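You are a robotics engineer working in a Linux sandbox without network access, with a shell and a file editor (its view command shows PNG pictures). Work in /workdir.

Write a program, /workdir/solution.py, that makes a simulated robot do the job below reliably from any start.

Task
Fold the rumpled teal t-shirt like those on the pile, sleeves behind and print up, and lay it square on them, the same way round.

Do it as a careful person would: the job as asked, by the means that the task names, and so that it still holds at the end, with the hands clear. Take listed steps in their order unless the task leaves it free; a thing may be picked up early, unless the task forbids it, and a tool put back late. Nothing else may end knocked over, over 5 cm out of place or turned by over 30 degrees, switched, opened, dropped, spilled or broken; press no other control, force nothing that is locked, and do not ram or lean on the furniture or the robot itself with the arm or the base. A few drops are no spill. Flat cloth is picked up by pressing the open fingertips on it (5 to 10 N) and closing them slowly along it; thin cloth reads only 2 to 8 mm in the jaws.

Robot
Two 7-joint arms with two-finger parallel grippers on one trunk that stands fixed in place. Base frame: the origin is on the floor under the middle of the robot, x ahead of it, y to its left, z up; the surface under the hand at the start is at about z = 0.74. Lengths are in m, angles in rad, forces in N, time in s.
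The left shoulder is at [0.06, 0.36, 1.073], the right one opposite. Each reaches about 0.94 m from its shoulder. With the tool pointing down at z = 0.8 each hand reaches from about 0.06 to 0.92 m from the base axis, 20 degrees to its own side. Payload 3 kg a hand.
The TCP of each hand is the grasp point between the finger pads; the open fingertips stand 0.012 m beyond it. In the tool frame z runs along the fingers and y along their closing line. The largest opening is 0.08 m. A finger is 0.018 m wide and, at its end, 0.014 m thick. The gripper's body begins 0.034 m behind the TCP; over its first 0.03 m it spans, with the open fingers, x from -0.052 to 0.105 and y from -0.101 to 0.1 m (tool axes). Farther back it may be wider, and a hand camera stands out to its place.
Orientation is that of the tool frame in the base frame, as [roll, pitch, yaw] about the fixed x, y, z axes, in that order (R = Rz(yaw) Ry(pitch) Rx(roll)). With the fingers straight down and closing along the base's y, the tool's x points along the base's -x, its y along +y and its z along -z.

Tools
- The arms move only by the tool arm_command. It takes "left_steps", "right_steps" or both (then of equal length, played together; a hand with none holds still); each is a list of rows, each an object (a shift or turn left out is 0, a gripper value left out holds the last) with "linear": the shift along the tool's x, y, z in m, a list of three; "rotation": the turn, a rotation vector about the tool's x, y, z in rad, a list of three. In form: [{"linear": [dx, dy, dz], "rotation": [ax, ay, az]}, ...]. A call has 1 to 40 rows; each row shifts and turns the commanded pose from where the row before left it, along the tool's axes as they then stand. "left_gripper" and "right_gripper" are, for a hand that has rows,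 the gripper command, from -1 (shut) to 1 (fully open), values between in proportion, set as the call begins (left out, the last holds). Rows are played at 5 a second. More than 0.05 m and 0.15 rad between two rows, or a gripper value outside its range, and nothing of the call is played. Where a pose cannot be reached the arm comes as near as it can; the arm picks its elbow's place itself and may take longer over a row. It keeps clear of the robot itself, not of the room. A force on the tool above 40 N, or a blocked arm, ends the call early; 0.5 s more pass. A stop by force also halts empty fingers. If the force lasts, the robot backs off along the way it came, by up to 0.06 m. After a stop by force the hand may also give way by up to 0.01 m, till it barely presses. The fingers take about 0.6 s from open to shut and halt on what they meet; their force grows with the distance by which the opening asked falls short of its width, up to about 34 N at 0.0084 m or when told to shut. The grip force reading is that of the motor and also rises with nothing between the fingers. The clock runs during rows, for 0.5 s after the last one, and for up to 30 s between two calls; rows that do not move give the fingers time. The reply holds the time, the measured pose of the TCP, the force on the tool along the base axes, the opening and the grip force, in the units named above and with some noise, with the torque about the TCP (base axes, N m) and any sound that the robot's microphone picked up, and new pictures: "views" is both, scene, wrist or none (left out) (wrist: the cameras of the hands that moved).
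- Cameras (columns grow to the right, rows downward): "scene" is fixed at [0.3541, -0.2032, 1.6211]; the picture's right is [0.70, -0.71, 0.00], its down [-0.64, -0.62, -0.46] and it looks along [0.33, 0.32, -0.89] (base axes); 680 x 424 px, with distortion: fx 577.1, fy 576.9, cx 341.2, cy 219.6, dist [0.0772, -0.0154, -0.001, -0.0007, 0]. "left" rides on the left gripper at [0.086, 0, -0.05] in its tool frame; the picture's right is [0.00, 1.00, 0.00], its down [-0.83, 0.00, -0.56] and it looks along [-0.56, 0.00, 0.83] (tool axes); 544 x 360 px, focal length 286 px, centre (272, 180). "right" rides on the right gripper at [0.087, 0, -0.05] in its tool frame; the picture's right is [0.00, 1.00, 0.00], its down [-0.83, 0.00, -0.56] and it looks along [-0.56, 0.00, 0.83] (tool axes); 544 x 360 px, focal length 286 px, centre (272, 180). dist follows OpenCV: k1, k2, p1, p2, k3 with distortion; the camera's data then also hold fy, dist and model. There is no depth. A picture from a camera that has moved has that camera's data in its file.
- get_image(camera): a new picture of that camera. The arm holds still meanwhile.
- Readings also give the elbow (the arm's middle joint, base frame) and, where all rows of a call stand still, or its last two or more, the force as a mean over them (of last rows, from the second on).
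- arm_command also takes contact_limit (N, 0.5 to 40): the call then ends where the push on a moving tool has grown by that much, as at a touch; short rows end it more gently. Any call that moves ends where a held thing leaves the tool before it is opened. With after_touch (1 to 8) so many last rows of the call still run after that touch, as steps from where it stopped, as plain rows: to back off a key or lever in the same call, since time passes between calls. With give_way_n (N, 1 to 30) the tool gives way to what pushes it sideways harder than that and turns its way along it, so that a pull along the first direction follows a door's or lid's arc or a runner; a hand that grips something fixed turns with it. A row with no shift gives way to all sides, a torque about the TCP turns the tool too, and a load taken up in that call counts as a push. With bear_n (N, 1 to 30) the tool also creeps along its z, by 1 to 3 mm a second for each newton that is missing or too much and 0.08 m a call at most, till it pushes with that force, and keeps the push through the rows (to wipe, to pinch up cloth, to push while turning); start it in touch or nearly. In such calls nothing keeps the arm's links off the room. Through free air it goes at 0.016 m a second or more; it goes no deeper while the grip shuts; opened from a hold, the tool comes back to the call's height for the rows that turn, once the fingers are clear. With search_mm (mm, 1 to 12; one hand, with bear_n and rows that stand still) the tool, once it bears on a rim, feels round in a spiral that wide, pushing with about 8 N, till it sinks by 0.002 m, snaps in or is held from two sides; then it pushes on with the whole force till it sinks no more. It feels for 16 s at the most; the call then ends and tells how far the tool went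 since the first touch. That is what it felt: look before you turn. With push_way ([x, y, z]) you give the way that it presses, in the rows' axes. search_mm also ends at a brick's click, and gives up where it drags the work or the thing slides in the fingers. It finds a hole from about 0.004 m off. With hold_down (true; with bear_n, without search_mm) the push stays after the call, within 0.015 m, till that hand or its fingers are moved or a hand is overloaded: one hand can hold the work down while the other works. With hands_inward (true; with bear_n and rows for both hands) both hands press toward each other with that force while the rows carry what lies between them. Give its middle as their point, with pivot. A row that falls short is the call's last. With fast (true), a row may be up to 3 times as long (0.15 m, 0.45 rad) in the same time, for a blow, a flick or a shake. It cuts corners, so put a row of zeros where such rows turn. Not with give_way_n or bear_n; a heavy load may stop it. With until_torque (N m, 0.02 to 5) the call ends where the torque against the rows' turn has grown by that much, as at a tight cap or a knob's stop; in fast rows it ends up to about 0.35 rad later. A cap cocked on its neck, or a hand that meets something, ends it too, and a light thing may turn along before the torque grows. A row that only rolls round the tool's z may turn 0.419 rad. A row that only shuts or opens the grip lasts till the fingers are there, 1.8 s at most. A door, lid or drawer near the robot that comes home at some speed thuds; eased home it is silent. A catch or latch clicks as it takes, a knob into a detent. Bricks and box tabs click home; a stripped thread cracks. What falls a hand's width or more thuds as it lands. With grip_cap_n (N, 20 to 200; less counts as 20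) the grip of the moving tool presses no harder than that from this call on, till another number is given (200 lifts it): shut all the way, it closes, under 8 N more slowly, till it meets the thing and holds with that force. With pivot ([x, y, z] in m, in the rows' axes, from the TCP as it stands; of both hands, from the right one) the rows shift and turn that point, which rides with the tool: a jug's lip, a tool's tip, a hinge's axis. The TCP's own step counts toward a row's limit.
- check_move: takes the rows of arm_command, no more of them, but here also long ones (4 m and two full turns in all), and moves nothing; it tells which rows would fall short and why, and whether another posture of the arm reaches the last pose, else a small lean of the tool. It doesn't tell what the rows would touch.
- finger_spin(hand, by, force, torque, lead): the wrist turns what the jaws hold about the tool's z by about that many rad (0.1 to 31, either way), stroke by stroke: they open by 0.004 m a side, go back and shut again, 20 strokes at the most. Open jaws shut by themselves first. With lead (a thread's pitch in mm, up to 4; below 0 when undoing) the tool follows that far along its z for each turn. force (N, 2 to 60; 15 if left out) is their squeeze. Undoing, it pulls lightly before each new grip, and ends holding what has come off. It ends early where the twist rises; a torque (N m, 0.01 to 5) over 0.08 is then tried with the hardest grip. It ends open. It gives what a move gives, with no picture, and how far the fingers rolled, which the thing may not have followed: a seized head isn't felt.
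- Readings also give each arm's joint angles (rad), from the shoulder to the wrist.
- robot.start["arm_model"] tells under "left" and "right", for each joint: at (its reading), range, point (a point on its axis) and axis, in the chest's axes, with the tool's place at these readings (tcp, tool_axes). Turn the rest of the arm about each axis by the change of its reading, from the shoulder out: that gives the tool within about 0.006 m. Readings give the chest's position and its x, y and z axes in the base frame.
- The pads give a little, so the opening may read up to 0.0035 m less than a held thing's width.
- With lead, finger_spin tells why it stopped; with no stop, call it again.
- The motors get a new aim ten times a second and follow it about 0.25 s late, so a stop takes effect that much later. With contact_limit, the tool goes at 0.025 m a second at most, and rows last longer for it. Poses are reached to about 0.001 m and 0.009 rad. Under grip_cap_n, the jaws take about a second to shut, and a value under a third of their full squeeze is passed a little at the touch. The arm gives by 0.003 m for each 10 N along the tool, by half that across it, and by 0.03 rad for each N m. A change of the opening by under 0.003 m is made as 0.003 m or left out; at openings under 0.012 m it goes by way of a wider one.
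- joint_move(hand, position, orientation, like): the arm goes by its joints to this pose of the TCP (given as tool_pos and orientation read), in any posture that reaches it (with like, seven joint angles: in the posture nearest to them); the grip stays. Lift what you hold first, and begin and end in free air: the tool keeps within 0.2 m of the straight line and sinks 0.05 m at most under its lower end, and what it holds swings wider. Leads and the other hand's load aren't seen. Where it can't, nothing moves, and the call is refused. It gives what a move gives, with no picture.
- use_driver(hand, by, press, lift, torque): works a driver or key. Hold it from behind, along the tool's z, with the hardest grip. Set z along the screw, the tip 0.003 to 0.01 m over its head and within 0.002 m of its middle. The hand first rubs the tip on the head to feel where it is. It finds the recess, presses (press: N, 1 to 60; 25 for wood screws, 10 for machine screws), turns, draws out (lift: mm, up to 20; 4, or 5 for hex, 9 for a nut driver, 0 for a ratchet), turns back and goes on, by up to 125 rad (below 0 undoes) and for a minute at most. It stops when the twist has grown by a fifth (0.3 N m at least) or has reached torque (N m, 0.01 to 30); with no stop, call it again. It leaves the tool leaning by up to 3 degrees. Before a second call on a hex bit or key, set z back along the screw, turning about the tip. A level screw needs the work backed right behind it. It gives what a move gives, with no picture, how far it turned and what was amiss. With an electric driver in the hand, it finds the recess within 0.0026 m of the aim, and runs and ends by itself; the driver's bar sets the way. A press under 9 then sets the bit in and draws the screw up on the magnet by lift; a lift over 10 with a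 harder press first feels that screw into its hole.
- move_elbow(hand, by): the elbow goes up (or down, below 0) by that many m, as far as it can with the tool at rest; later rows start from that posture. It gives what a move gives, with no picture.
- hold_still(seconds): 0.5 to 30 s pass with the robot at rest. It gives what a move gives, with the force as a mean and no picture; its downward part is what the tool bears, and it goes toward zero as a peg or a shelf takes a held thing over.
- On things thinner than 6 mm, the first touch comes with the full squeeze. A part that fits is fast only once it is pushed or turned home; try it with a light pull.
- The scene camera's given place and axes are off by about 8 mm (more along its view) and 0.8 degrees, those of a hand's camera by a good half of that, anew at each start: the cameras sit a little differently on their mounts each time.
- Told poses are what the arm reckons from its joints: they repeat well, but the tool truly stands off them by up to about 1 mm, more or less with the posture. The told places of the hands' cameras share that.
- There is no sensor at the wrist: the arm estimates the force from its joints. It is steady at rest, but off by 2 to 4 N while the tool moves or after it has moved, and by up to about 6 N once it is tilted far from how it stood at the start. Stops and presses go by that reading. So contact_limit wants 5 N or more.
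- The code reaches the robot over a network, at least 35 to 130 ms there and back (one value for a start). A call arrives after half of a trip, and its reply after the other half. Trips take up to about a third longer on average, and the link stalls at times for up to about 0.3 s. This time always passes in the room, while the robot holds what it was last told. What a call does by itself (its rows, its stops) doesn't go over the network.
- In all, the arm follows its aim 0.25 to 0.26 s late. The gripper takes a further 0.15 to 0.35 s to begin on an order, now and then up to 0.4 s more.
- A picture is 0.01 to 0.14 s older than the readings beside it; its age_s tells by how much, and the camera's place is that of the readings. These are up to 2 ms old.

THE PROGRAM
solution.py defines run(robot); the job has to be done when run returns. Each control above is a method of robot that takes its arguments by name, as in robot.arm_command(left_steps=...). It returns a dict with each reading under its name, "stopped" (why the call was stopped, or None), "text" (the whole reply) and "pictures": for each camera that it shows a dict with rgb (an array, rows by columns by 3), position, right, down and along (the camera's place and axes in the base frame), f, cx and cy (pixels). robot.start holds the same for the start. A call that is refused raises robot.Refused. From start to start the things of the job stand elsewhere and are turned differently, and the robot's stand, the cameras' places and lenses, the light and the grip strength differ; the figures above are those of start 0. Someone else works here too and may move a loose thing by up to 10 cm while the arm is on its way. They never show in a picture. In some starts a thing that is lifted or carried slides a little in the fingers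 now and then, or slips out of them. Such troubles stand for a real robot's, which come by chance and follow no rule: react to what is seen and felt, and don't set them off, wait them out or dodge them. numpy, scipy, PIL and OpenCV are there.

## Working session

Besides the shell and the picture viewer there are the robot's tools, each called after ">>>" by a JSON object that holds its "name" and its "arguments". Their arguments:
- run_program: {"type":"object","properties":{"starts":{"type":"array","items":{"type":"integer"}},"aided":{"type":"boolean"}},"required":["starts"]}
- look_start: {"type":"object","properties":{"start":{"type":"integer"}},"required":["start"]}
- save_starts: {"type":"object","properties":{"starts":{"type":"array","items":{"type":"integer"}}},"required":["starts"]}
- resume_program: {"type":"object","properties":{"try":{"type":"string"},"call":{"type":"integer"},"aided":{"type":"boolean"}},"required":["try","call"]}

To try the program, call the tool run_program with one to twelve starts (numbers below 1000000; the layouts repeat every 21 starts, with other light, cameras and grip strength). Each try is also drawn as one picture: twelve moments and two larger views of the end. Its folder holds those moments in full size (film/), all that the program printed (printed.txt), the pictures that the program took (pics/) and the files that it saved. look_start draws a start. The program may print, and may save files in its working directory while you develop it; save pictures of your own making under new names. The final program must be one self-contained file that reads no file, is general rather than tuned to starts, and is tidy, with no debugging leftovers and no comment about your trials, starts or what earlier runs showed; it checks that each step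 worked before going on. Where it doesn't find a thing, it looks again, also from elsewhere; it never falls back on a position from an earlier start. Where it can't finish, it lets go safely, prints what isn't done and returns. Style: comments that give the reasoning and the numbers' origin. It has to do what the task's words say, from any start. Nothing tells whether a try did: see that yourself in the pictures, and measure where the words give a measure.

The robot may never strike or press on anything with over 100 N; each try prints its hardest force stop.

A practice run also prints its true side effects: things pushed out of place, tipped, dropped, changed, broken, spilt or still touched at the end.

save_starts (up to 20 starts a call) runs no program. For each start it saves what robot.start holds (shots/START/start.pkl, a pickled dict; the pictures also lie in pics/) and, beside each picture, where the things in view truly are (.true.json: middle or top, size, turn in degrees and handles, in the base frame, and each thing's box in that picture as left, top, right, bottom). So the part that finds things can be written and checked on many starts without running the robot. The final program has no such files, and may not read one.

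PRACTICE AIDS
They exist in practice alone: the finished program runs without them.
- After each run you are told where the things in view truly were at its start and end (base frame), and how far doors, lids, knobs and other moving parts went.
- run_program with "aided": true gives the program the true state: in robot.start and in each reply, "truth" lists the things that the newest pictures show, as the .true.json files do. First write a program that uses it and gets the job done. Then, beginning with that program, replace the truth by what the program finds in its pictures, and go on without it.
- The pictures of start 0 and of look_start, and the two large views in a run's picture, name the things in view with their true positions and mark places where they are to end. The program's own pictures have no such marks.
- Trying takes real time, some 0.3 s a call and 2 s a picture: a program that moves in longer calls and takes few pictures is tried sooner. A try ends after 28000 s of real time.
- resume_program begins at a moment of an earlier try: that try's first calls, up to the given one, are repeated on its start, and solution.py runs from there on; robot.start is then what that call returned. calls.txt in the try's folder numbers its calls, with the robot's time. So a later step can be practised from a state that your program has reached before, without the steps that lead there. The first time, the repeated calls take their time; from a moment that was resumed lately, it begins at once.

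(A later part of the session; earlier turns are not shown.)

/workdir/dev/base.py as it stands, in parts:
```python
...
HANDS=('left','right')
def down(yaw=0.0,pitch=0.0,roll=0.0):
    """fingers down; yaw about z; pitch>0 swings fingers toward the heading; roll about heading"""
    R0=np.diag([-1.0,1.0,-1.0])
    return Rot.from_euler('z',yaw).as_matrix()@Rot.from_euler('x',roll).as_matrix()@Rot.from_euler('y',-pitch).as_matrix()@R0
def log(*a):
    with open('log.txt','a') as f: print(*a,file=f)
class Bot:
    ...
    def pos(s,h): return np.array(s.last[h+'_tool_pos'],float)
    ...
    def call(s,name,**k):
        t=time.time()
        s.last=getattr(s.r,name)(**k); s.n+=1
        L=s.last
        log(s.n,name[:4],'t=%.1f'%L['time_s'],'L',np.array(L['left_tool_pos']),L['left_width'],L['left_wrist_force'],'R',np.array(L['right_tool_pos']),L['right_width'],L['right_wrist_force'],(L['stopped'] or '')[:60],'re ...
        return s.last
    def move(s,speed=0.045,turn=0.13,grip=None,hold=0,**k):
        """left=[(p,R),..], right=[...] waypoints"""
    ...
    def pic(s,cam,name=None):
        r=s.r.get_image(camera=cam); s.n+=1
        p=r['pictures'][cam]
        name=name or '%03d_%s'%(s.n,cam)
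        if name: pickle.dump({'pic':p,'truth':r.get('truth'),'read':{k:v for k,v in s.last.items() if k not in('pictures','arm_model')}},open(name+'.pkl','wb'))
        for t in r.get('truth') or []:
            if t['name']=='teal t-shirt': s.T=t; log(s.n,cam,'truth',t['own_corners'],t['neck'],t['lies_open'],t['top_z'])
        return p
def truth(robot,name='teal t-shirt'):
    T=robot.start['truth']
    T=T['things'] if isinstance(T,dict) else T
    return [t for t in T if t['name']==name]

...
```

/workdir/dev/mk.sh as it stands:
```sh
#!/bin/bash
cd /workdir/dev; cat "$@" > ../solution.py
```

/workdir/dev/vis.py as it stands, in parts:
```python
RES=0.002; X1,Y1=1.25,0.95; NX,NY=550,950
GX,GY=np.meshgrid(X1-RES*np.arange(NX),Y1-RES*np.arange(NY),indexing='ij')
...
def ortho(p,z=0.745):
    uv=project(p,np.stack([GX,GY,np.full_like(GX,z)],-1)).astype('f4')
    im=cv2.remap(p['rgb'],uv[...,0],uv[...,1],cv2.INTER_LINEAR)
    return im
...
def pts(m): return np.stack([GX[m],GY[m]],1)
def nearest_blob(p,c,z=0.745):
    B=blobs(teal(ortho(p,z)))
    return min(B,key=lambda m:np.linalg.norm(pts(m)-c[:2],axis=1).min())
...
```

>>> {"name": "run_program", "arguments": {"starts": [0,1,2,3,4,5,6,7,8,13,14,16], "aided": true}}

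```text
start 0: the program ran to its end; ended at 4 s after 6 calls; force stops 0; side effects: none; picture: runs/006_start0/film.png
truly, at the start (base frame, m): teal t-shirt middle [0.685, -0.023, 0.768], its own corners (two of the hem, then the upper outer ends) [[0.62, -0.014, 0.742], [0.66, -0.096, 0.742], [0.694, -0.119, 0.741], [0.63, 0.053, 0.741]], the middle of its top edge [0.786, -0.03, 0.742], 20% lying open; folded teal t-shirt middle [0.669, -0.326, 0.771], turned -98.0 degrees; folded teal t-shirt middle [0.679, -0.33, 0.75], turned -100.0 degrees
truly, at the end (base frame, m): teal t-shirt middle [0.685, -0.023, 0.768], its own corners (two of the hem, then the upper outer ends) [[0.62, -0.014, 0.742], [0.66, -0.096, 0.742], [0.694, -0.119, 0.741], [0.63, 0.053, 0.741]], the middle of its top edge [0.786, -0.03, 0.742], 20% lying open; folded teal t-shirt middle [0.669, -0.326, 0.771], turned -98.0 degrees; folded teal t-shirt middle [0.679, -0.33, 0.75], turned -100.0 degrees

start 1: the program ran to its end; ended at 5 s after 6 calls; force stops 0; side effects: none; picture: runs/006_start1/film.png
truly, at the start (base frame, m): teal t-shirt middle [0.66, -0.145, 0.768], its own corners (two of the hem, then the upper outer ends) [[0.599, -0.121, 0.742], [0.619, -0.211, 0.742], [0.649, -0.239, 0.743], [0.624, -0.059, 0.741]], the middle of its top edge [0.757, -0.175, 0.742], 20% lying open; folded teal t-shirt middle [0.561, -0.347, 0.771], turned -80.0 degrees; folded teal t-shirt middle [0.572, -0.335, 0.75], turned -83.0 degrees
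truly, at the end (base frame, m): teal t-shirt middle [0.66, -0.145, 0.768], its own corners (two of the hem, then the upper outer ends) [[0.599, -0.121, 0.742], [0.619, -0.211, 0.742], [0.649, -0.239, 0.743], [0.624, -0.059, 0.741]], the middle of its top edge [0.757, -0.175, 0.742], 20% lying open; folded teal t-shirt middle [0.561, -0.347, 0.771], turned -80.0 degrees; folded teal t-shirt middle [0.572, -0.335, 0.75], turned -83.0 degrees

start 2: the program ran to its end; ended at 5 s after 6 calls; force stops 0; side effects: none; picture: runs/006_start2/film.png
truly, at the start (base frame, m): teal t-shirt middle [0.665, -0.011, 0.768], its own corners (two of the hem, then the upper outer ends) [[0.6, -0.014, 0.742], [0.655, -0.088, 0.742], [0.692, -0.104, 0.741], [0.597, 0.053, 0.741]], the middle of its top edge [0.767, 0.001, 0.742], 20% lying open; folded teal t-shirt middle [0.662, -0.359, 0.771], turned -98.0 degrees; folded teal t-shirt middle [0.672, -0.363, 0.75], turned -101.0 degrees
truly, at the end (base frame, m): teal t-shirt middle [0.665, -0.011, 0.768], its own corners (two of the hem, then the upper outer ends) [[0.6, -0.014, 0.742], [0.655, -0.088, 0.742], [0.692, -0.104, 0.741], [0.597, 0.053, 0.741]], the middle of its top edge [0.767, 0.001, 0.742], 20% lying open; folded teal t-shirt middle [0.662, -0.359, 0.771], turned -98.0 degrees; folded teal t-shirt middle [0.672, -0.363, 0.75], turned -101.0 degrees

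start 3: the program ran to its end; ended at 4 s after 6 calls; force stops 0; side effects: none; picture: runs/006_start3/film.png
truly, at the start (base frame, m): teal t-shirt middle [0.582, 0.087, 0.768], its own corners (two of the hem, then the upper outer ends) [[0.517, 0.097, 0.742], [0.556, 0.014, 0.742], [0.59, -0.009, 0.741], [0.528, 0.163, 0.741]], the middle of its top edge [0.683, 0.079, 0.742], 20% lying open; folded teal t-shirt middle [0.531, -0.257, 0.771], turned -95.0 degrees; folded teal t-shirt middle [0.541, -0.259, 0.75], turned -98.0 degrees
truly, at the end (base frame, m): teal t-shirt middle [0.582, 0.087, 0.768], its own corners (two of the hem, then the upper outer ends) [[0.517, 0.097, 0.742], [0.556, 0.014, 0.742], [0.59, -0.009, 0.741], [0.528, 0.163, 0.741]], the middle of its top edge [0.683, 0.079, 0.742], 20% lying open; folded teal t-shirt middle [0.531, -0.257, 0.771], turned -95.0 degrees; folded teal t-shirt middle [0.541, -0.259, 0.75], turned -98.0 degrees

start 4: the program ran to its end; ended at 6 s after 6 calls; force stops 0; side effects: none; picture: runs/006_start4/film.png
truly, at the start (base frame, m): teal t-shirt middle [0.453, 0.389, 0.768], its own corners (two of the hem, then the upper outer ends) [[0.391, 0.409, 0.742], [0.416, 0.321, 0.742], [0.446, 0.292, 0.741], [0.412, 0.472, 0.741]], the middle of its top edge [0.552, 0.364, 0.742], 20% lying open; folded teal t-shirt middle [0.561, 0.026, 0.771], turned -76.0 degrees; folded teal t-shirt middle [0.572, 0.038, 0.75], turned -79.0 degrees
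truly, at the end (base frame, m): teal t-shirt middle [0.453, 0.389, 0.768], its own corners (two of the hem, then the upper outer ends) [[0.391, 0.409, 0.742], [0.416, 0.321, 0.742], [0.446, 0.292, 0.741], [0.412, 0.472, 0.741]], the middle of its top edge [0.552, 0.364, 0.742], 20% lying open; folded teal t-shirt middle [0.561, 0.026, 0.771], turned -76.0 degrees; folded teal t-shirt middle [0.572, 0.038, 0.75], turned -79.0 degrees

start 5: the program ran to its end; ended at 4 s after 6 calls; force stops 0; side effects: none; picture: runs/006_start5/film.png
truly, at the start (base frame, m): teal t-shirt middle [0.633, 0.028, 0.768], its own corners (two of the hem, then the upper outer ends) [[0.582, 0.07, 0.742], [0.573, -0.021, 0.742], [0.59, -0.059, 0.741], [0.626, 0.121, 0.741]], the middle of its top edge [0.716, -0.031, 0.742], 20% lying open; folded teal t-shirt middle [0.678, -0.285, 0.771], turned -98.0 degrees; folded teal t-shirt middle [0.688, -0.289, 0.75], turned -100.0 degrees
truly, at the end (base frame, m): teal t-shirt middle [0.633, 0.028, 0.768], its own corners (two of the hem, then the upper outer ends) [[0.582, 0.07, 0.742], [0.573, -0.021, 0.742], [0.59, -0.059, 0.741], [0.626, 0.121, 0.741]], the middle of its top edge [0.716, -0.031, 0.742], 20% lying open; folded teal t-shirt middle [0.678, -0.285, 0.771], turned -98.0 degrees; folded teal t-shirt middle [0.688, -0.289, 0.75], turned -100.0 degrees

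start 6: the program ran to its end; ended at 5 s after 6 calls; force stops 0; side effects: none; picture: runs/006_start6/film.png
truly, at the start (base frame, m): teal t-shirt middle [0.517, 0.002, 0.768], its own corners (two of the hem, then the upper outer ends) [[0.458, 0.031, 0.742], [0.47, -0.06, 0.742], [0.495, -0.092, 0.741], [0.489, 0.091, 0.741]], the middle of its top edge [0.611, -0.037, 0.742], 21% lying open; folded teal t-shirt middle [0.516, -0.425, 0.771], turned -108.0 degrees; folded teal t-shirt middle [0.525, -0.424, 0.75], turned -110.0 degrees
truly, at the end (base frame, m): teal t-shirt middle [0.517, 0.002, 0.768], its own corners (two of the hem, then the upper outer ends) [[0.458, 0.031, 0.742], [0.47, -0.06, 0.742], [0.495, -0.092, 0.741], [0.489, 0.091, 0.741]], the middle of its top edge [0.611, -0.037, 0.742], 21% lying open; folded teal t-shirt middle [0.516, -0.425, 0.771], turned -108.0 degrees; folded teal t-shirt middle [0.525, -0.424, 0.75], turned -110.0 degrees

start 7: the program ran to its end; ended at 5 s after 6 calls; force stops 0; side effects: none; picture: runs/006_start7/film.png
truly, at the start (base frame, m): teal t-shirt middle [0.584, -0.029, 0.768], its own corners (two of the hem, then the upper outer ends) [[0.534, 0.013, 0.742], [0.524, -0.078, 0.742], [0.54, -0.115, 0.741], [0.578, 0.064, 0.741]], the middle of its top edge [0.666, -0.089, 0.742], 21% lying open; folded teal t-shirt middle [0.634, -0.34, 0.771], turned -120.0 degrees; folded teal t-shirt middle [0.643, -0.337, 0.75], turned -122.0 degrees
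truly, at the end (base frame, m): teal t-shirt middle [0.584, -0.029, 0.768], its own corners (two of the hem, then the upper outer ends) [[0.534, 0.013, 0.742], [0.524, -0.078, 0.742], [0.54, -0.115, 0.741], [0.578, 0.064, 0.741]], the middle of its top edge [0.666, -0.089, 0.742], 21% lying open; folded teal t-shirt middle [0.634, -0.34, 0.771], turned -120.0 degrees; folded teal t-shirt middle [0.643, -0.337, 0.75], turned -122.0 degrees

start 8: the program ran to its end; ended at 5 s after 6 calls; force stops 0; side effects: none; picture: runs/006_start8/film.png
truly, at the start (base frame, m): teal t-shirt middle [0.571, 0.121, 0.768], its own corners (two of the hem, then the upper outer ends) [[0.506, 0.114, 0.742], [0.565, 0.044, 0.742], [0.604, 0.03, 0.741], [0.5, 0.181, 0.741]], the middle of its top edge [0.672, 0.139, 0.742], 20% lying open; folded teal t-shirt middle [0.589, -0.179, 0.771], turned -70.0 degrees; folded teal t-shirt middle [0.598, -0.17, 0.75], turned -73.0 degrees
truly, at the end (base frame, m): teal t-shirt middle [0.571, 0.121, 0.768], its own corners (two of the hem, then the upper outer ends) [[0.506, 0.114, 0.742], [0.565, 0.044, 0.742], [0.604, 0.03, 0.741], [0.5, 0.181, 0.741]], the middle of its top edge [0.672, 0.139, 0.742], 20% lying open; folded teal t-shirt middle [0.589, -0.179, 0.771], turned -70.0 degrees; folded teal t-shirt middle [0.598, -0.17, 0.75], turned -73.0 degrees

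start 13: the program ran to its end; ended at 5 s after 6 calls; force stops 0; side effects: none; picture: runs/006_start13/film.png
truly, at the start (base frame, m): teal t-shirt middle [0.421, 0.004, 0.768], its own corners (two of the hem, then the upper outer ends) [[0.365, 0.038, 0.742], [0.369, -0.053, 0.742], [0.391, -0.088, 0.741], [0.401, 0.095, 0.741]], the middle of its top edge [0.511, -0.043, 0.742], 20% lying open; folded teal t-shirt middle [0.466, -0.256, 0.771], turned -62.0 degrees; folded teal t-shirt middle [0.472, -0.251, 0.75], turned -65.0 degrees
truly, at the end (base frame, m): teal t-shirt middle [0.421, 0.004, 0.768], its own corners (two of the hem, then the upper outer ends) [[0.365, 0.038, 0.742], [0.369, -0.053, 0.742], [0.391, -0.088, 0.741], [0.401, 0.095, 0.741]], the middle of its top edge [0.511, -0.043, 0.742], 20% lying open; folded teal t-shirt middle [0.466, -0.256, 0.771], turned -62.0 degrees; folded teal t-shirt middle [0.472, -0.251, 0.75], turned -65.0 degrees

start 14: the program ran to its end; ended at 5 s after 6 calls; force stops 0; side effects: none; picture: runs/006_start14/film.png
truly, at the start (base frame, m): teal t-shirt middle [0.64, 0.071, 0.768], its own corners (two of the hem, then the upper outer ends) [[0.575, 0.062, 0.742], [0.636, -0.006, 0.742], [0.676, -0.019, 0.741], [0.567, 0.129, 0.741]], the middle of its top edge [0.74, 0.092, 0.742], 21% lying open; folded teal t-shirt middle [0.618, -0.218, 0.771], turned -112.0 degrees; folded teal t-shirt middle [0.627, -0.213, 0.75], turned -115.0 degrees
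truly, at the end (base frame, m): teal t-shirt middle [0.64, 0.071, 0.768], its own corners (two of the hem, then the upper outer ends) [[0.575, 0.062, 0.742], [0.636, -0.006, 0.742], [0.676, -0.019, 0.741], [0.567, 0.129, 0.741]], the middle of its top edge [0.74, 0.092, 0.742], 21% lying open; folded teal t-shirt middle [0.618, -0.218, 0.771], turned -112.0 degrees; folded teal t-shirt middle [0.627, -0.213, 0.75], turned -115.0 degrees

start 16: the program ran to its end; ended at 5 s after 6 calls; force stops 0; side effects: none; picture: runs/006_start16/film.png
truly, at the start (base frame, m): teal t-shirt middle [0.699, -0.096, 0.768], its own corners (two of the hem, then the upper outer ends) [[0.634, -0.085, 0.742], [0.673, -0.169, 0.742], [0.706, -0.192, 0.741], [0.645, -0.019, 0.741]], the middle of its top edge [0.8, -0.105, 0.742], 21% lying open; folded teal t-shirt middle [0.71, -0.412, 0.771], turned -92.0 degrees; folded teal t-shirt middle [0.72, -0.411, 0.75], turned -95.0 degrees
truly, at the end (base frame, m): teal t-shirt middle [0.699, -0.096, 0.768], its own corners (two of the hem, then the upper outer ends) [[0.634, -0.085, 0.742], [0.673, -0.169, 0.742], [0.706, -0.192, 0.741], [0.645, -0.019, 0.741]], the middle of its top edge [0.8, -0.105, 0.742], 21% lying open; folded teal t-shirt middle [0.71, -0.412, 0.771], turned -92.0 degrees; folded teal t-shirt middle [0.72, -0.411, 0.75], turned -95.0 degrees
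```

```bash
cd /workdir; cat > /tmp/a.py <<'E'
import sys;sys.path.insert(0,'dev')
exec(open('dev/base.py').read());exec(open('dev/vis.py').read())
import glob
ims=[]
for d in sorted(glob.glob('runs/006_*'),key=lambda s:int(s.split('start')[1])):
    L=ortho(pickle.load(open(d+'/sl.pkl','rb'))['pic']);R=ortho(pickle.load(open(d+'/sr.pkl','rb'))['pic'])
    im=np.where((GY>0)[...,None],L,R)[...,::-1]
    im=cv2.resize(im,None,fx=0.6,fy=0.6,interpolation=cv2.INTER_AREA);cv2.putText(im,d[9:],(5,25),0,0.8,(0,255,255),2);ims.append(im)
cv2.imwrite('m.png',np.vstack([np.hstack(ims[r*3:r*3+3]) for r in range(4)]))
E
python3 /tmp/a.py
```

```text
(no output)
```

View /workdir/m.png

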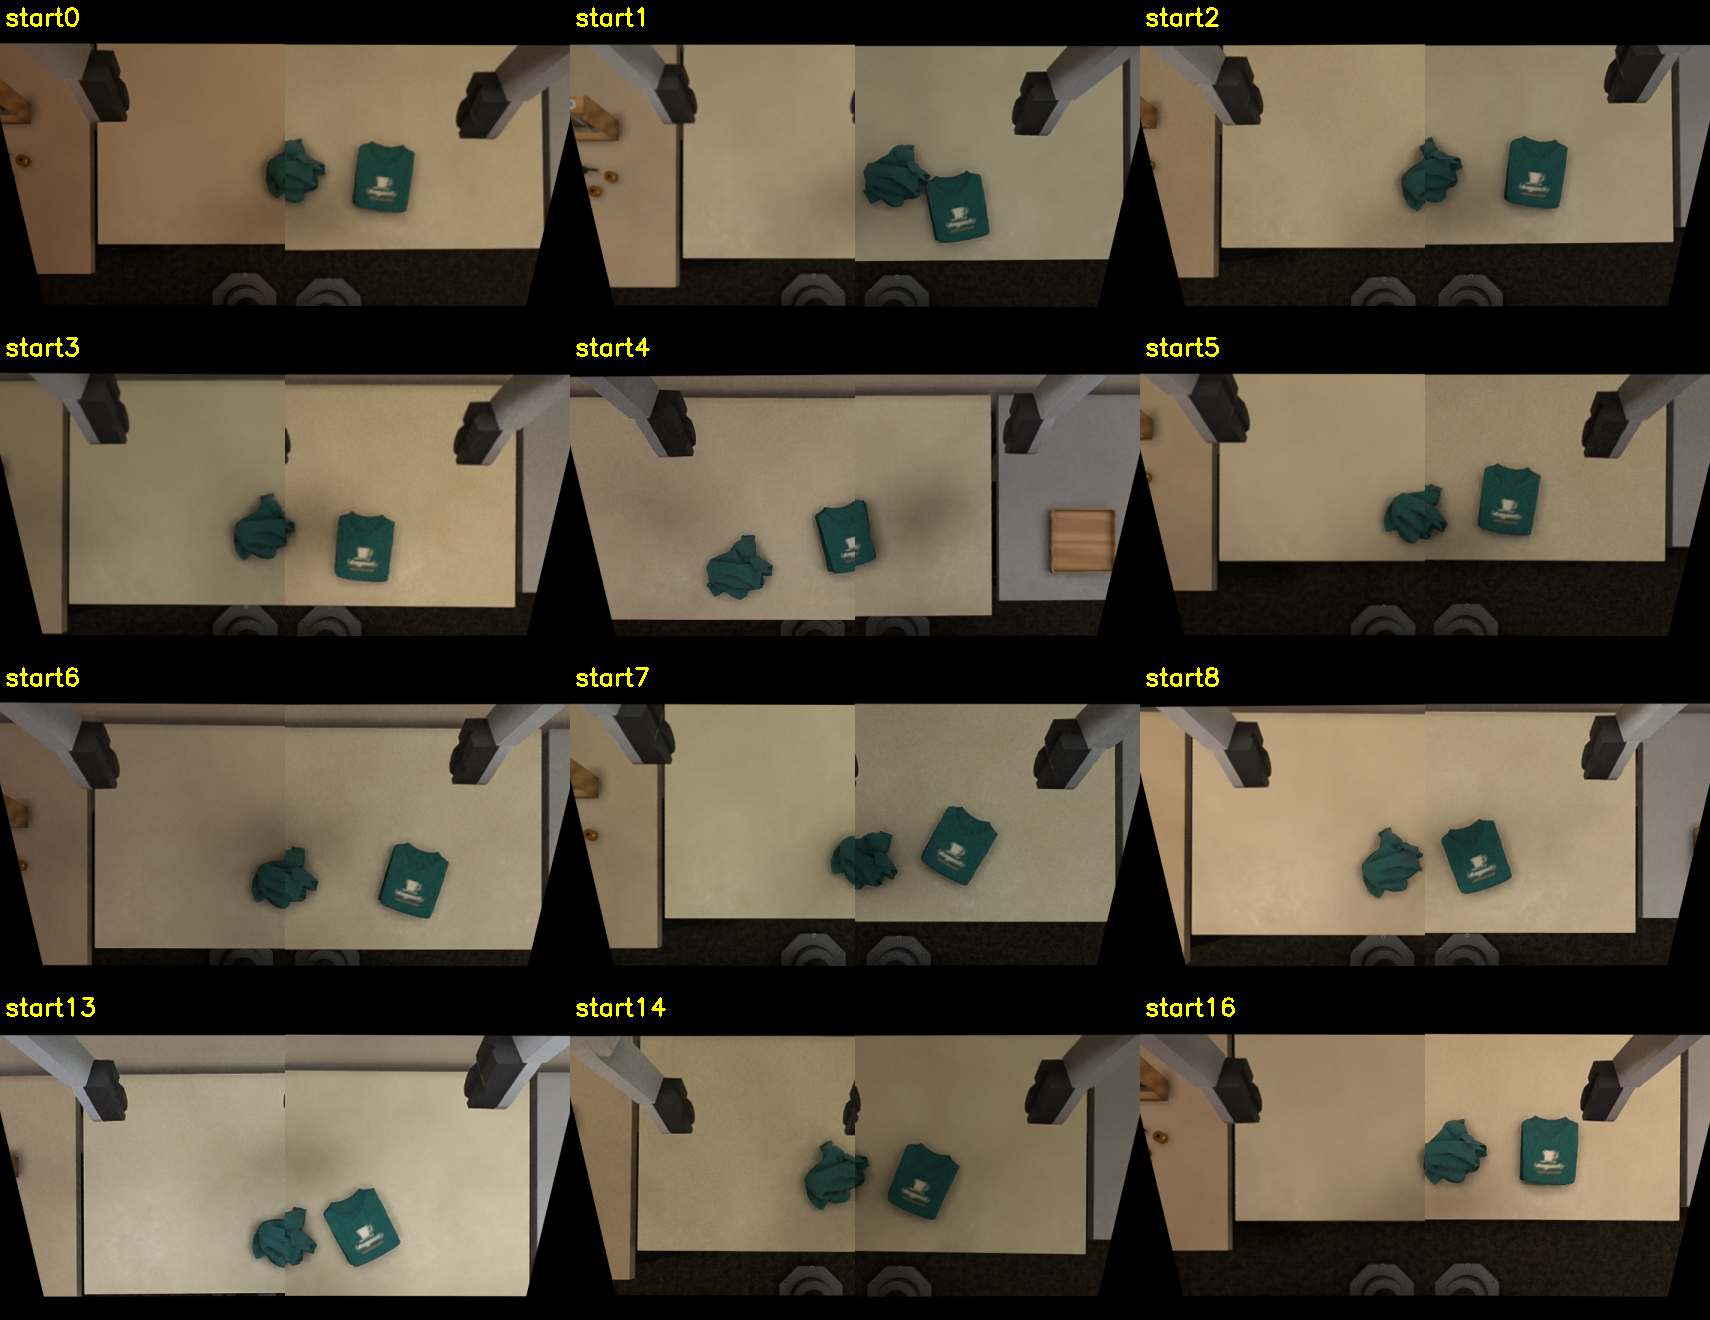

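```bash
cd /workdir/dev; cat > ex.py <<'E'
def wrap(a): return (a+np.pi)%(2*np.pi)-np.pi
SH={'left':np.array([0.06,0.36]),'right':np.array([0.06,-0.36])}
SG={'left':1,'right':-1}
def near_edge(p):
    im=cv2.GaussianBlur(ortho(p,0.74).astype('f4'),(0,0),2)[...,0]
    col=np.median(im[:,np.abs(GY[0]-0.2)<0.2],axis=1);xs=GX[:,0]
    ref=np.median(col[(xs>0.6)&(xs<0.9)])
    return xs[(xs<0.7)&(col<0.5*ref)].max()
def press(b,grips,opening=0.03,zt=0.7555,force=7,above=0.04):
    b.move(**{h:[([p[0],p[1],zt+above],R),([p[0],p[1],zt],R)] for h,(p,R) in grips.items()},grip={h:opening/0.04-1 for h in grips})
    k={}
    for h in grips: k[h+'_steps']=[{'linear':[0,0,0]}]*3;k[h+'_gripper']=-1
    b.call('arm_command',**k,bear_n=force)
def release(b,hs,opening=0.03,up=0.06):
    k={}
    for h in hs: k[h+'_steps']=[{'linear':[0,0,0]}]*2;k[h+'_gripper']=opening/0.04-1
    b.call('arm_command',**k)
    if up: b.move(**{h:(b.pos(h)+[0,0,up],None) for h in hs})
def tip_of(P,u,depth=0.012):
    s=P@u; return P[s>s.max()-0.005].mean(0)-depth*u
E
cat > e4.py <<'E'
def run(robot):
    b=Bot(robot)
    T=truth(robot)[0]
    c=np.array(T['centre']);nk=np.array(T['neck'])
    a=np.arctan2(*(nk-c)[1::-1])-np.arctan2(-0.007,0.101)
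    v={665:0,576:1,543:2,517:3,570:4,679:5}[int(round(c[0]*1000))]
    ang=np.radians([148,-15,-85,-15,148,-15][v])+a
    u=np.array([np.cos(ang),np.sin(ang)])
    b.move(left=([c[0]-0.08,c[1]+0.06,1.15],down(0,-0.35)),right=([0.45,-0.42,1.1],down(0,0)))
    pic=b.pic('left');xe=near_edge(pic);log('edge',xe)
    g=tip_of(pts(nearest_blob(pic,c)),u)
    yaw=(ang+np.pi/2)%np.pi-np.pi/2
    if v==2: yaw=-1.2
    press(b,{'left':(g,down(yaw,0.25 if v==5 else 0))},above=0.08)
    x0=max(0.55,xe+0.13)
    RL=down(-1.3,0.3);RR=down(1.3,0.3)
    b.move(left=[([g[0],g[1],0.95],None),([x0,0.0,1.28],RL),([x0,0.03,1.2],RL),([x0,0.33,0.92],RL)],right=[(None,None),(None,None),([x0,-0.3,1.05],None),([x0,-0.12,1.0],down(1.3,-0.1))])
    pic=b.pic('right')
    P=pts(nearest_blob(pic,np.array([x0,0.15])))
    g=tip_of(P,np.array([0,-1.0]));log('tip',g)
    press(b,{'right':(g,down(1.3,0))})
    release(b,['left'],up=0)
    b.move(left=[([x0,0.4,1.05],RL),([x0,0.5,1.1],RL),([x0,0.45,1.1],RL),([x0,0.25,1.0],down(-1.3,-0.1))],right=[([g[0],g[1],0.9],None),([x0,0.08,1.29],RR),([x0,0.05,1.22],RR),([x0,-0.22,0.97],RR)])
    pic=b.pic('left')
    P=pts(nearest_blob(pic,np.array([x0,0.0])))
    g=tip_of(P,np.array([0,1.0]));log('tip',g)
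    press(b,{'left':(g,down(-1.3,0))})
    yc=0.05;xf=0.72
    RL=down(-1.3,0.2);RR=down(1.3,0.2)
    b.move(left=([x0+0.03,yc+0.21,1.15],RL),right=([x0+0.03,yc-0.21,1.15],RR))
    b.move(left=([x0+0.03,yc+0.29,1.15],RL),right=([x0+0.03,yc-0.29,1.15],RR),contact_limit=6,speed=0.01)
    d=np.linalg.norm(b.pos('left')-b.pos('right'));log('span',d)
    b.pic('scene')
    d=d-0.015
    path=[(xf,1.12),(xf+0.03,1.0),(max(0.42,xe+0.04)+0.08,0.80),(max(0.42,xe+0.04),0.775)]
    b.move(left=[([x,yc+d/2,z],RL) for x,z in path],right=[([x,yc-d/2,z],RR) for x,z in path])
    release(b,HANDS,up=0.05)
    b.move(left=([0.55,yc+0.05,1.25],down(0,-0.4)),right=([0.45,-0.42,1.1],down(0,0)),grip={'left':1,'right':1})
    b.pic('left','flat')
E
./mk.sh base.py vis.py ex.py e4.py
cat > ../show.py <<'E'
import sys,glob,os
os.chdir('/workdir');sys.path.insert(0,'dev')
exec(open('dev/base.py').read());exec(open('dev/vis.py').read())
# show.py runno names... : ortho crops, one row per run
no=sys.argv[1];sc=float(sys.argv[2]);names=sys.argv[3:]
rows=[]
for d in sorted(glob.glob('runs/%s_*'%no),key=lambda s:int(s.split('start')[1].split('_')[0])):
    fs=[]
    for n in names: fs+=sorted(glob.glob(d+'/'+n+'.pkl'))
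    row=[]
    for f in fs:
        D=pickle.load(open(f,'rb'));im=ortho(D['pic'])[...,::-1].copy()
        im=(255*(im/255.)**0.65).astype('u1')
        for t in D.get('truth') or []:
            if t['name']=='teal t-shirt':
                for i,q in enumerate(t['own_corners']+[t['neck']]):
                    cv2.circle(im,(int((Y1-q[1])/RES),int((X1-q[0])/RES)),3,[(0,0,255),(0,128,255),(255,0,255),(255,0,0),(255,255,255)][i],-1)
        im=im[110:510,230:670];im=cv2.resize(im,None,fx=sc,fy=sc,interpolation=cv2.INTER_AREA)
        cv2.putText(im,d[9:]+' '+os.path.basename(f)[:-4],(5,15),0,0.5,(0,255,255),1);row.append(im)
    if row: rows.append(row)
n=max(len(r) for r in rows);Z=np.zeros_like(rows[0][0])
per=max(1,int(1900/(Z.shape[1]*n)))
rows=[np.hstack(r+[Z]*(n-len(r))) for r in rows]
while len(rows)%per: rows.append(np.zeros_like(rows[0]))
cv2.imwrite('m.png',np.vstack([np.hstack(rows[i:i+per]) for i in range(0,len(rows),per)]))
E
```

```text
(no output)
```

>>> {"name": "run_program", "arguments": {"starts": [2,10,12,6,17,18], "aided": true}}

```text
start 2: the program ran to its end; ended at 56 s after 21 calls; force stops 0; side effects: none; picture: runs/007_start2/film.png
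truly, at the start (base frame, m): teal t-shirt middle [0.665, -0.011, 0.768], its own corners (two of the hem, then the upper outer ends) [[0.6, -0.014, 0.742], [0.655, -0.088, 0.742], [0.692, -0.104, 0.741], [0.597, 0.053, 0.741]], the middle of its top edge [0.767, 0.001, 0.742], 20% lying open; folded teal t-shirt middle [0.662, -0.359, 0.771], turned -98.0 degrees; folded teal t-shirt middle [0.672, -0.363, 0.75], turned -101.0 degrees
truly, at the end (base frame, m): teal t-shirt middle [0.614, 0.299, 0.763], its own corners (two of the hem, then the upper outer ends) [[0.592, 0.247, 0.745], [0.545, 0.211, 0.742], [0.562, 0.373, 0.744], [0.461, 0.319, 0.745]], the middle of its top edge [0.704, 0.342, 0.768], 24% lying open; folded teal t-shirt middle [0.662, -0.359, 0.771], turned -98.0 degrees; folded teal t-shirt middle [0.672, -0.363, 0.75], turned -101.0 degrees

start 10: the program ran to its end; ended at 60 s after 21 calls; force stops 0; side effects: none; picture: runs/007_start10/film.png
truly, at the start (base frame, m): teal t-shirt middle [0.576, -0.038, 0.768], its own corners (two of the hem, then the upper outer ends) [[0.511, -0.044, 0.742], [0.57, -0.115, 0.742], [0.608, -0.129, 0.741], [0.505, 0.023, 0.741]], the middle of its top edge [0.677, -0.02, 0.742], 21% lying open; folded teal t-shirt middle [0.618, -0.418, 0.771], turned -90.0 degrees; folded teal t-shirt middle [0.628, -0.415, 0.75], turned -92.0 degrees
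truly, at the end (base frame, m): teal t-shirt middle [0.503, 0.052, 0.745], its own corners (two of the hem, then the upper outer ends) [[0.414, -0.214, 0.744], [0.58, 0.023, 0.741], [0.409, 0.315, 0.745], [0.696, -0.071, 0.744]], the middle of its top edge [0.62, 0.174, 0.742], 66% lying open; folded teal t-shirt middle [0.618, -0.418, 0.771], turned -90.0 degrees; folded teal t-shirt middle [0.628, -0.415, 0.75], turned -92.0 degrees

start 12: the program ran to its end; ended at 58 s after 21 calls; force stops 0; side effects: none; picture: runs/007_start12/film.png
truly, at the start (base frame, m): teal t-shirt middle [0.543, 0.0, 0.768], its own corners (two of the hem, then the upper outer ends) [[0.483, 0.026, 0.742], [0.499, -0.064, 0.742], [0.526, -0.095, 0.741], [0.51, 0.087, 0.741]], the middle of its top edge [0.639, -0.034, 0.742], 20% lying open; folded teal t-shirt middle [0.552, -0.331, 0.771], turned -90.0 degrees; folded teal t-shirt middle [0.562, -0.327, 0.75], turned -92.0 degrees
truly, at the end (base frame, m): teal t-shirt middle [0.511, 0.073, 0.745], its own corners (two of the hem, then the upper outer ends) [[0.395, -0.176, 0.742], [0.546, 0.011, 0.742], [0.413, 0.322, 0.741], [0.712, -0.052, 0.748]], the middle of its top edge [0.635, 0.195, 0.742], 72% lying open; folded teal t-shirt middle [0.552, -0.331, 0.771], turned -90.0 degrees; folded teal t-shirt middle [0.562, -0.327, 0.75], turned -92.0 degrees

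start 6: the program ran to its end; ended at 53 s after 21 calls; force stops 0; side effects: none; picture: runs/007_start6/film.png
truly, at the start (base frame, m): teal t-shirt middle [0.517, 0.002, 0.768], its own corners (two of the hem, then the upper outer ends) [[0.458, 0.031, 0.742], [0.47, -0.06, 0.742], [0.495, -0.092, 0.741], [0.489, 0.091, 0.741]], the middle of its top edge [0.611, -0.037, 0.742], 21% lying open; folded teal t-shirt middle [0.516, -0.425, 0.771], turned -108.0 degrees; folded teal t-shirt middle [0.525, -0.424, 0.75], turned -110.0 degrees
truly, at the end (base frame, m): teal t-shirt middle [0.476, 0.094, 0.747], its own corners (two of the hem, then the upper outer ends) [[0.388, -0.176, 0.753], [0.596, 0.016, 0.748], [0.48, 0.288, 0.748], [0.638, -0.005, 0.741]], the middle of its top edge [0.544, 0.235, 0.745], 52% lying open; folded teal t-shirt middle [0.516, -0.425, 0.771], turned -108.0 degrees; folded teal t-shirt middle [0.525, -0.424, 0.75], turned -110.0 degrees

start 17: the program ran to its end; ended at 52 s after 21 calls; force stops 0; side effects: none; picture: runs/007_start17/film.png
truly, at the start (base frame, m): teal t-shirt middle [0.57, -0.16, 0.768], its own corners (two of the hem, then the upper outer ends) [[0.505, -0.151, 0.742], [0.545, -0.233, 0.742], [0.579, -0.256, 0.741], [0.515, -0.084, 0.741]], the middle of its top edge [0.672, -0.167, 0.742], 21% lying open; folded teal t-shirt middle [0.595, -0.428, 0.771], turned -74.0 degrees; folded teal t-shirt middle [0.605, -0.416, 0.75], turned -77.0 degrees
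truly, at the end (base frame, m): teal t-shirt middle [0.465, 0.056, 0.747], its own corners (two of the hem, then the upper outer ends) [[0.446, 0.31, 0.754], [0.598, 0.076, 0.763], [0.415, -0.164, 0.756], [0.607, 0.188, 0.746]], the middle of its top edge [0.541, -0.059, 0.742], 49% lying open; folded teal t-shirt middle [0.595, -0.428, 0.771], turned -74.0 degrees; folded teal t-shirt middle [0.605, -0.416, 0.75], turned -77.0 degrees

start 18: the program ran to its end; ended at 60 s after 21 calls; force stops 0; side effects: none; picture: runs/007_start18/film.png
truly, at the start (base frame, m): teal t-shirt middle [0.679, -0.076, 0.768], its own corners (two of the hem, then the upper outer ends) [[0.62, -0.047, 0.742], [0.633, -0.138, 0.742], [0.658, -0.17, 0.741], [0.65, 0.013, 0.741]], the middle of its top edge [0.774, -0.114, 0.742], 20% lying open; folded teal t-shirt middle [0.598, -0.38, 0.771], turned -84.0 degrees; folded teal t-shirt middle [0.61, -0.371, 0.75], turned -86.0 degrees
truly, at the end (base frame, m): teal t-shirt middle [0.534, 0.078, 0.747], its own corners (two of the hem, then the upper outer ends) [[0.451, -0.169, 0.758], [0.616, 0.03, 0.741], [0.46, 0.345, 0.743], [0.682, -0.076, 0.747]], the middle of its top edge [0.657, 0.181, 0.742], 60% lying open; folded teal t-shirt middle [0.598, -0.38, 0.771], turned -84.0 degrees; folded teal t-shirt middle [0.61, -0.371, 0.75], turned -86.0 degrees
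```

```bash
cd /workdir; cut -c1-200 runs/007_start10/log.txt; grep -H -E "span|stopped" runs/007*/log.txt | cut -c1-220; python3 show.py 007 0.85 '0*_left' '0*_right' flat
```

```text
1 arm_ t=2.4 L [0.496 0.022 1.15 ] 0.0801 [0.8, 0.3, -0.7] R [ 0.451 -0.419  1.1  ] 0.0801 [-1.0, -1.6, 2.2]  real 1.7
2 left truth [[0.511, -0.044, 0.742], [0.57, -0.115, 0.742], [0.608, -0.129, 0.741], [0.505, 0.023, 0.741]] [0.677, -0.02, 0.742] 0.21 0.813
edge 0.39
3 arm_ t=5.7 L [ 0.679 -0.036  0.757] 0.0296 [1.1, 1.8, 2.5] R [ 0.451 -0.419  1.099] 0.0801 [-1.3, -0.6, 1.9]  real 7.8
4 arm_ t=8.9 L [ 0.679 -0.036  0.756] 0.0037 [1.1, 1.2, 6.1] R [ 0.451 -0.419  1.1  ] 0.0801 [-1.3, -0.8, 2.1]  real 30.9
5 arm_ t=16.5 L [0.55  0.329 0.917] 0.0032 [-0.1, 0.8, 1.0] R [ 0.548 -0.121  1.   ] 0.0801 [0.7, 1.4, -2.1]  real 61.4
6 right truth [[0.54, 0.074, 0.742], [0.536, 0.155, 0.742], [0.523, 0.27, 0.769], [0.564, 0.2, 0.793]] [0.553, 0.324, 0.9] 0.2 0.921
tip [0.545 0.092]
7 arm_ t=18.9 L [0.55  0.329 0.917] 0.0032 [0.6, 0.3, -0.3] R [0.546 0.092 0.757] 0.0301 [0.4, 1.1, 4.8]  real 17.4
8 arm_ t=24.9 L [0.55  0.329 0.917] 0.0032 [0.3, 0.3, -0.6] R [0.546 0.093 0.756] 0.0043 [1.5, -0.4, 7.0]  real 53.2
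9 arm_ t=26.3 L [0.55  0.329 0.917] 0.0303 [0.2, 0.3, -0.4] R [0.546 0.093 0.756] 0.0043 [1.3, -0.3, 6.9]  real 16.8
10 arm_ t=32.5 L [0.55  0.252 1.   ] 0.0303 [-0.2, 2.8, 1.7] R [ 0.549 -0.219  0.968] 0.0043 [0.6, 0.5, 3.5]  real 59.9
11 left truth [[0.547, -0.234, 0.952], [0.6, -0.13, 0.747], [0.517, 0.118, 0.741], [0.625, -0.081, 0.741]] [0.537, 0.057, 0.746] 0.3 0.968
tip [0.517 0.108]
12 arm_ t=34.9 L [0.516 0.107 0.755] 0.0303 [0.9, 1.9, 1.2] R [ 0.549 -0.219  0.968] 0.0043 [-1.0, -0.4, 2.5]  real 13.0
13 arm_ t=40.9 L [0.516 0.107 0.754] 0.0034 [2.2, 2.4, 6.8] R [ 0.549 -0.219  0.968] 0.0043 [-1.1, -0.3, 2.6]  real 34.3
14 arm_ t=44.3 L [0.581 0.257 1.148] 0.0031 [-0.8, 1.8, 0.3] R [ 0.58  -0.162  1.149] 0.0043 [-1.7, -0.4, 1.9]  real 26.6
15 arm_ t=48.5 L [0.58  0.334 1.149] 0.0031 [0.3, -2.5, -1.4] R [ 0.58  -0.233  1.151] 0.0027 [1.0, 3.0, 2.7] stopped in row 9 (right hand): the force on the tool changed real 30.9
span 0.5667023380929357
16 scene truth [[0.577, -0.248, 1.132], [0.57, 0.023, 0.967], [0.578, 0.341, 1.129], [0.606, -0.071, 0.875]] [0.587, 0.173, 0.954] 0.15 1.143
17 arm_ t=52.5 L [0.431 0.327 0.775] 0.0031 [0.6, -0.7, -0.9] R [ 0.43  -0.229  0.774] 0.0027 [1.6, 1.8, 1.4]  real 22.8
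18 arm_ t=54.0 L [0.432 0.327 0.774] 0.0301 [0.9, 1.5, -0.7] R [ 0.43  -0.229  0.775] 0.0298 [2.1, -0.3, 1.8]  real 6.2
19 arm_ t=55.7 L [0.432 0.328 0.824] 0.0301 [-0.7, 1.6, -0.2] R [ 0.43  -0.228  0.825] 0.0298 [0.2, -1.0, 2.4]  real 1.8
20 arm_ t=59.5 L [0.55  0.1   1.251] 0.0801 [0.8, 1.0, -0.7] R [ 0.45  -0.419  1.1  ] 0.0801 [1.4, -0.3, -0.6]  real 2.3
21 left truth [[0.414, -0.214, 0.744], [0.58, 0.023, 0.741], [0.409, 0.315, 0.745], [0.696, -0.071, 0.744]] [0.62, 0.174, 0.742] 0.66 0.763
runs/007_start10/log.txt:15 arm_ t=48.5 L [0.58  0.334 1.149] 0.0031 [0.3, -2.5, -1.4] R [ 0.58  -0.233  1.151] 0.0027 [1.0, 3.0, 2.7] stopped in row 9 (right hand): the force on the tool changed real 30.9
runs/007_start10/log.txt:span 0.5667023380929357
runs/007_start12/log.txt:15 arm_ t=47.9 L [0.581 0.3   1.149] 0.0034 [0.0, -3.3, -1.5] R [ 0.58  -0.199  1.149] 0.0036 [-0.8, 6.1, 0.8] stopped in row 6 (right hand): the force on the tool changed real 15.4
runs/007_start12/log.txt:span 0.49890089196151977
runs/007_start17/log.txt:15 arm_ t=42.1 L [0.579 0.295 1.149] 0.0034 [0.2, -3.5, -1.3] R [ 0.58  -0.196  1.15 ] 0.004 [2.5, 3.6, -1.2] stopped in row 6 (right hand): the force on the tool changed real 16.5
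runs/007_start17/log.txt:span 0.49130285975149784
runs/007_start18/log.txt:15 arm_ t=49.9 L [0.588 0.338 1.149] 0.0034 [0.7, -5.3, -1.8] R [ 0.588 -0.237  1.15 ] 0.0044 [1.5, 3.5, 0.9] stopped in row 9 (right hand): the force on the tool changed real 23.5
runs/007_start18/log.txt:span 0.574102447303615
runs/007_start2/log.txt:15 arm_ t=45.5 L [0.586 0.318 1.15 ] 0.0034 [-0.1, 2.3, -1.0] R [ 0.586 -0.22   1.15 ] 0.0 [0.4, 0.5, -1.6] stopped in row 7 (right hand): the held thing left the tool; real 19.1
runs/007_start2/log.txt:span 0.5387003712640265
runs/007_start6/log.txt:15 arm_ t=43.1 L [0.578 0.303 1.148] 0.0037 [0.1, -3.8, -2.5] R [ 0.58  -0.203  1.15 ] 0.0041 [2.1, 1.6, -1.0] stopped in row 6 (right hand): the force on the tool changed real 21.2
runs/007_start6/log.txt:span 0.5065061697551176
```

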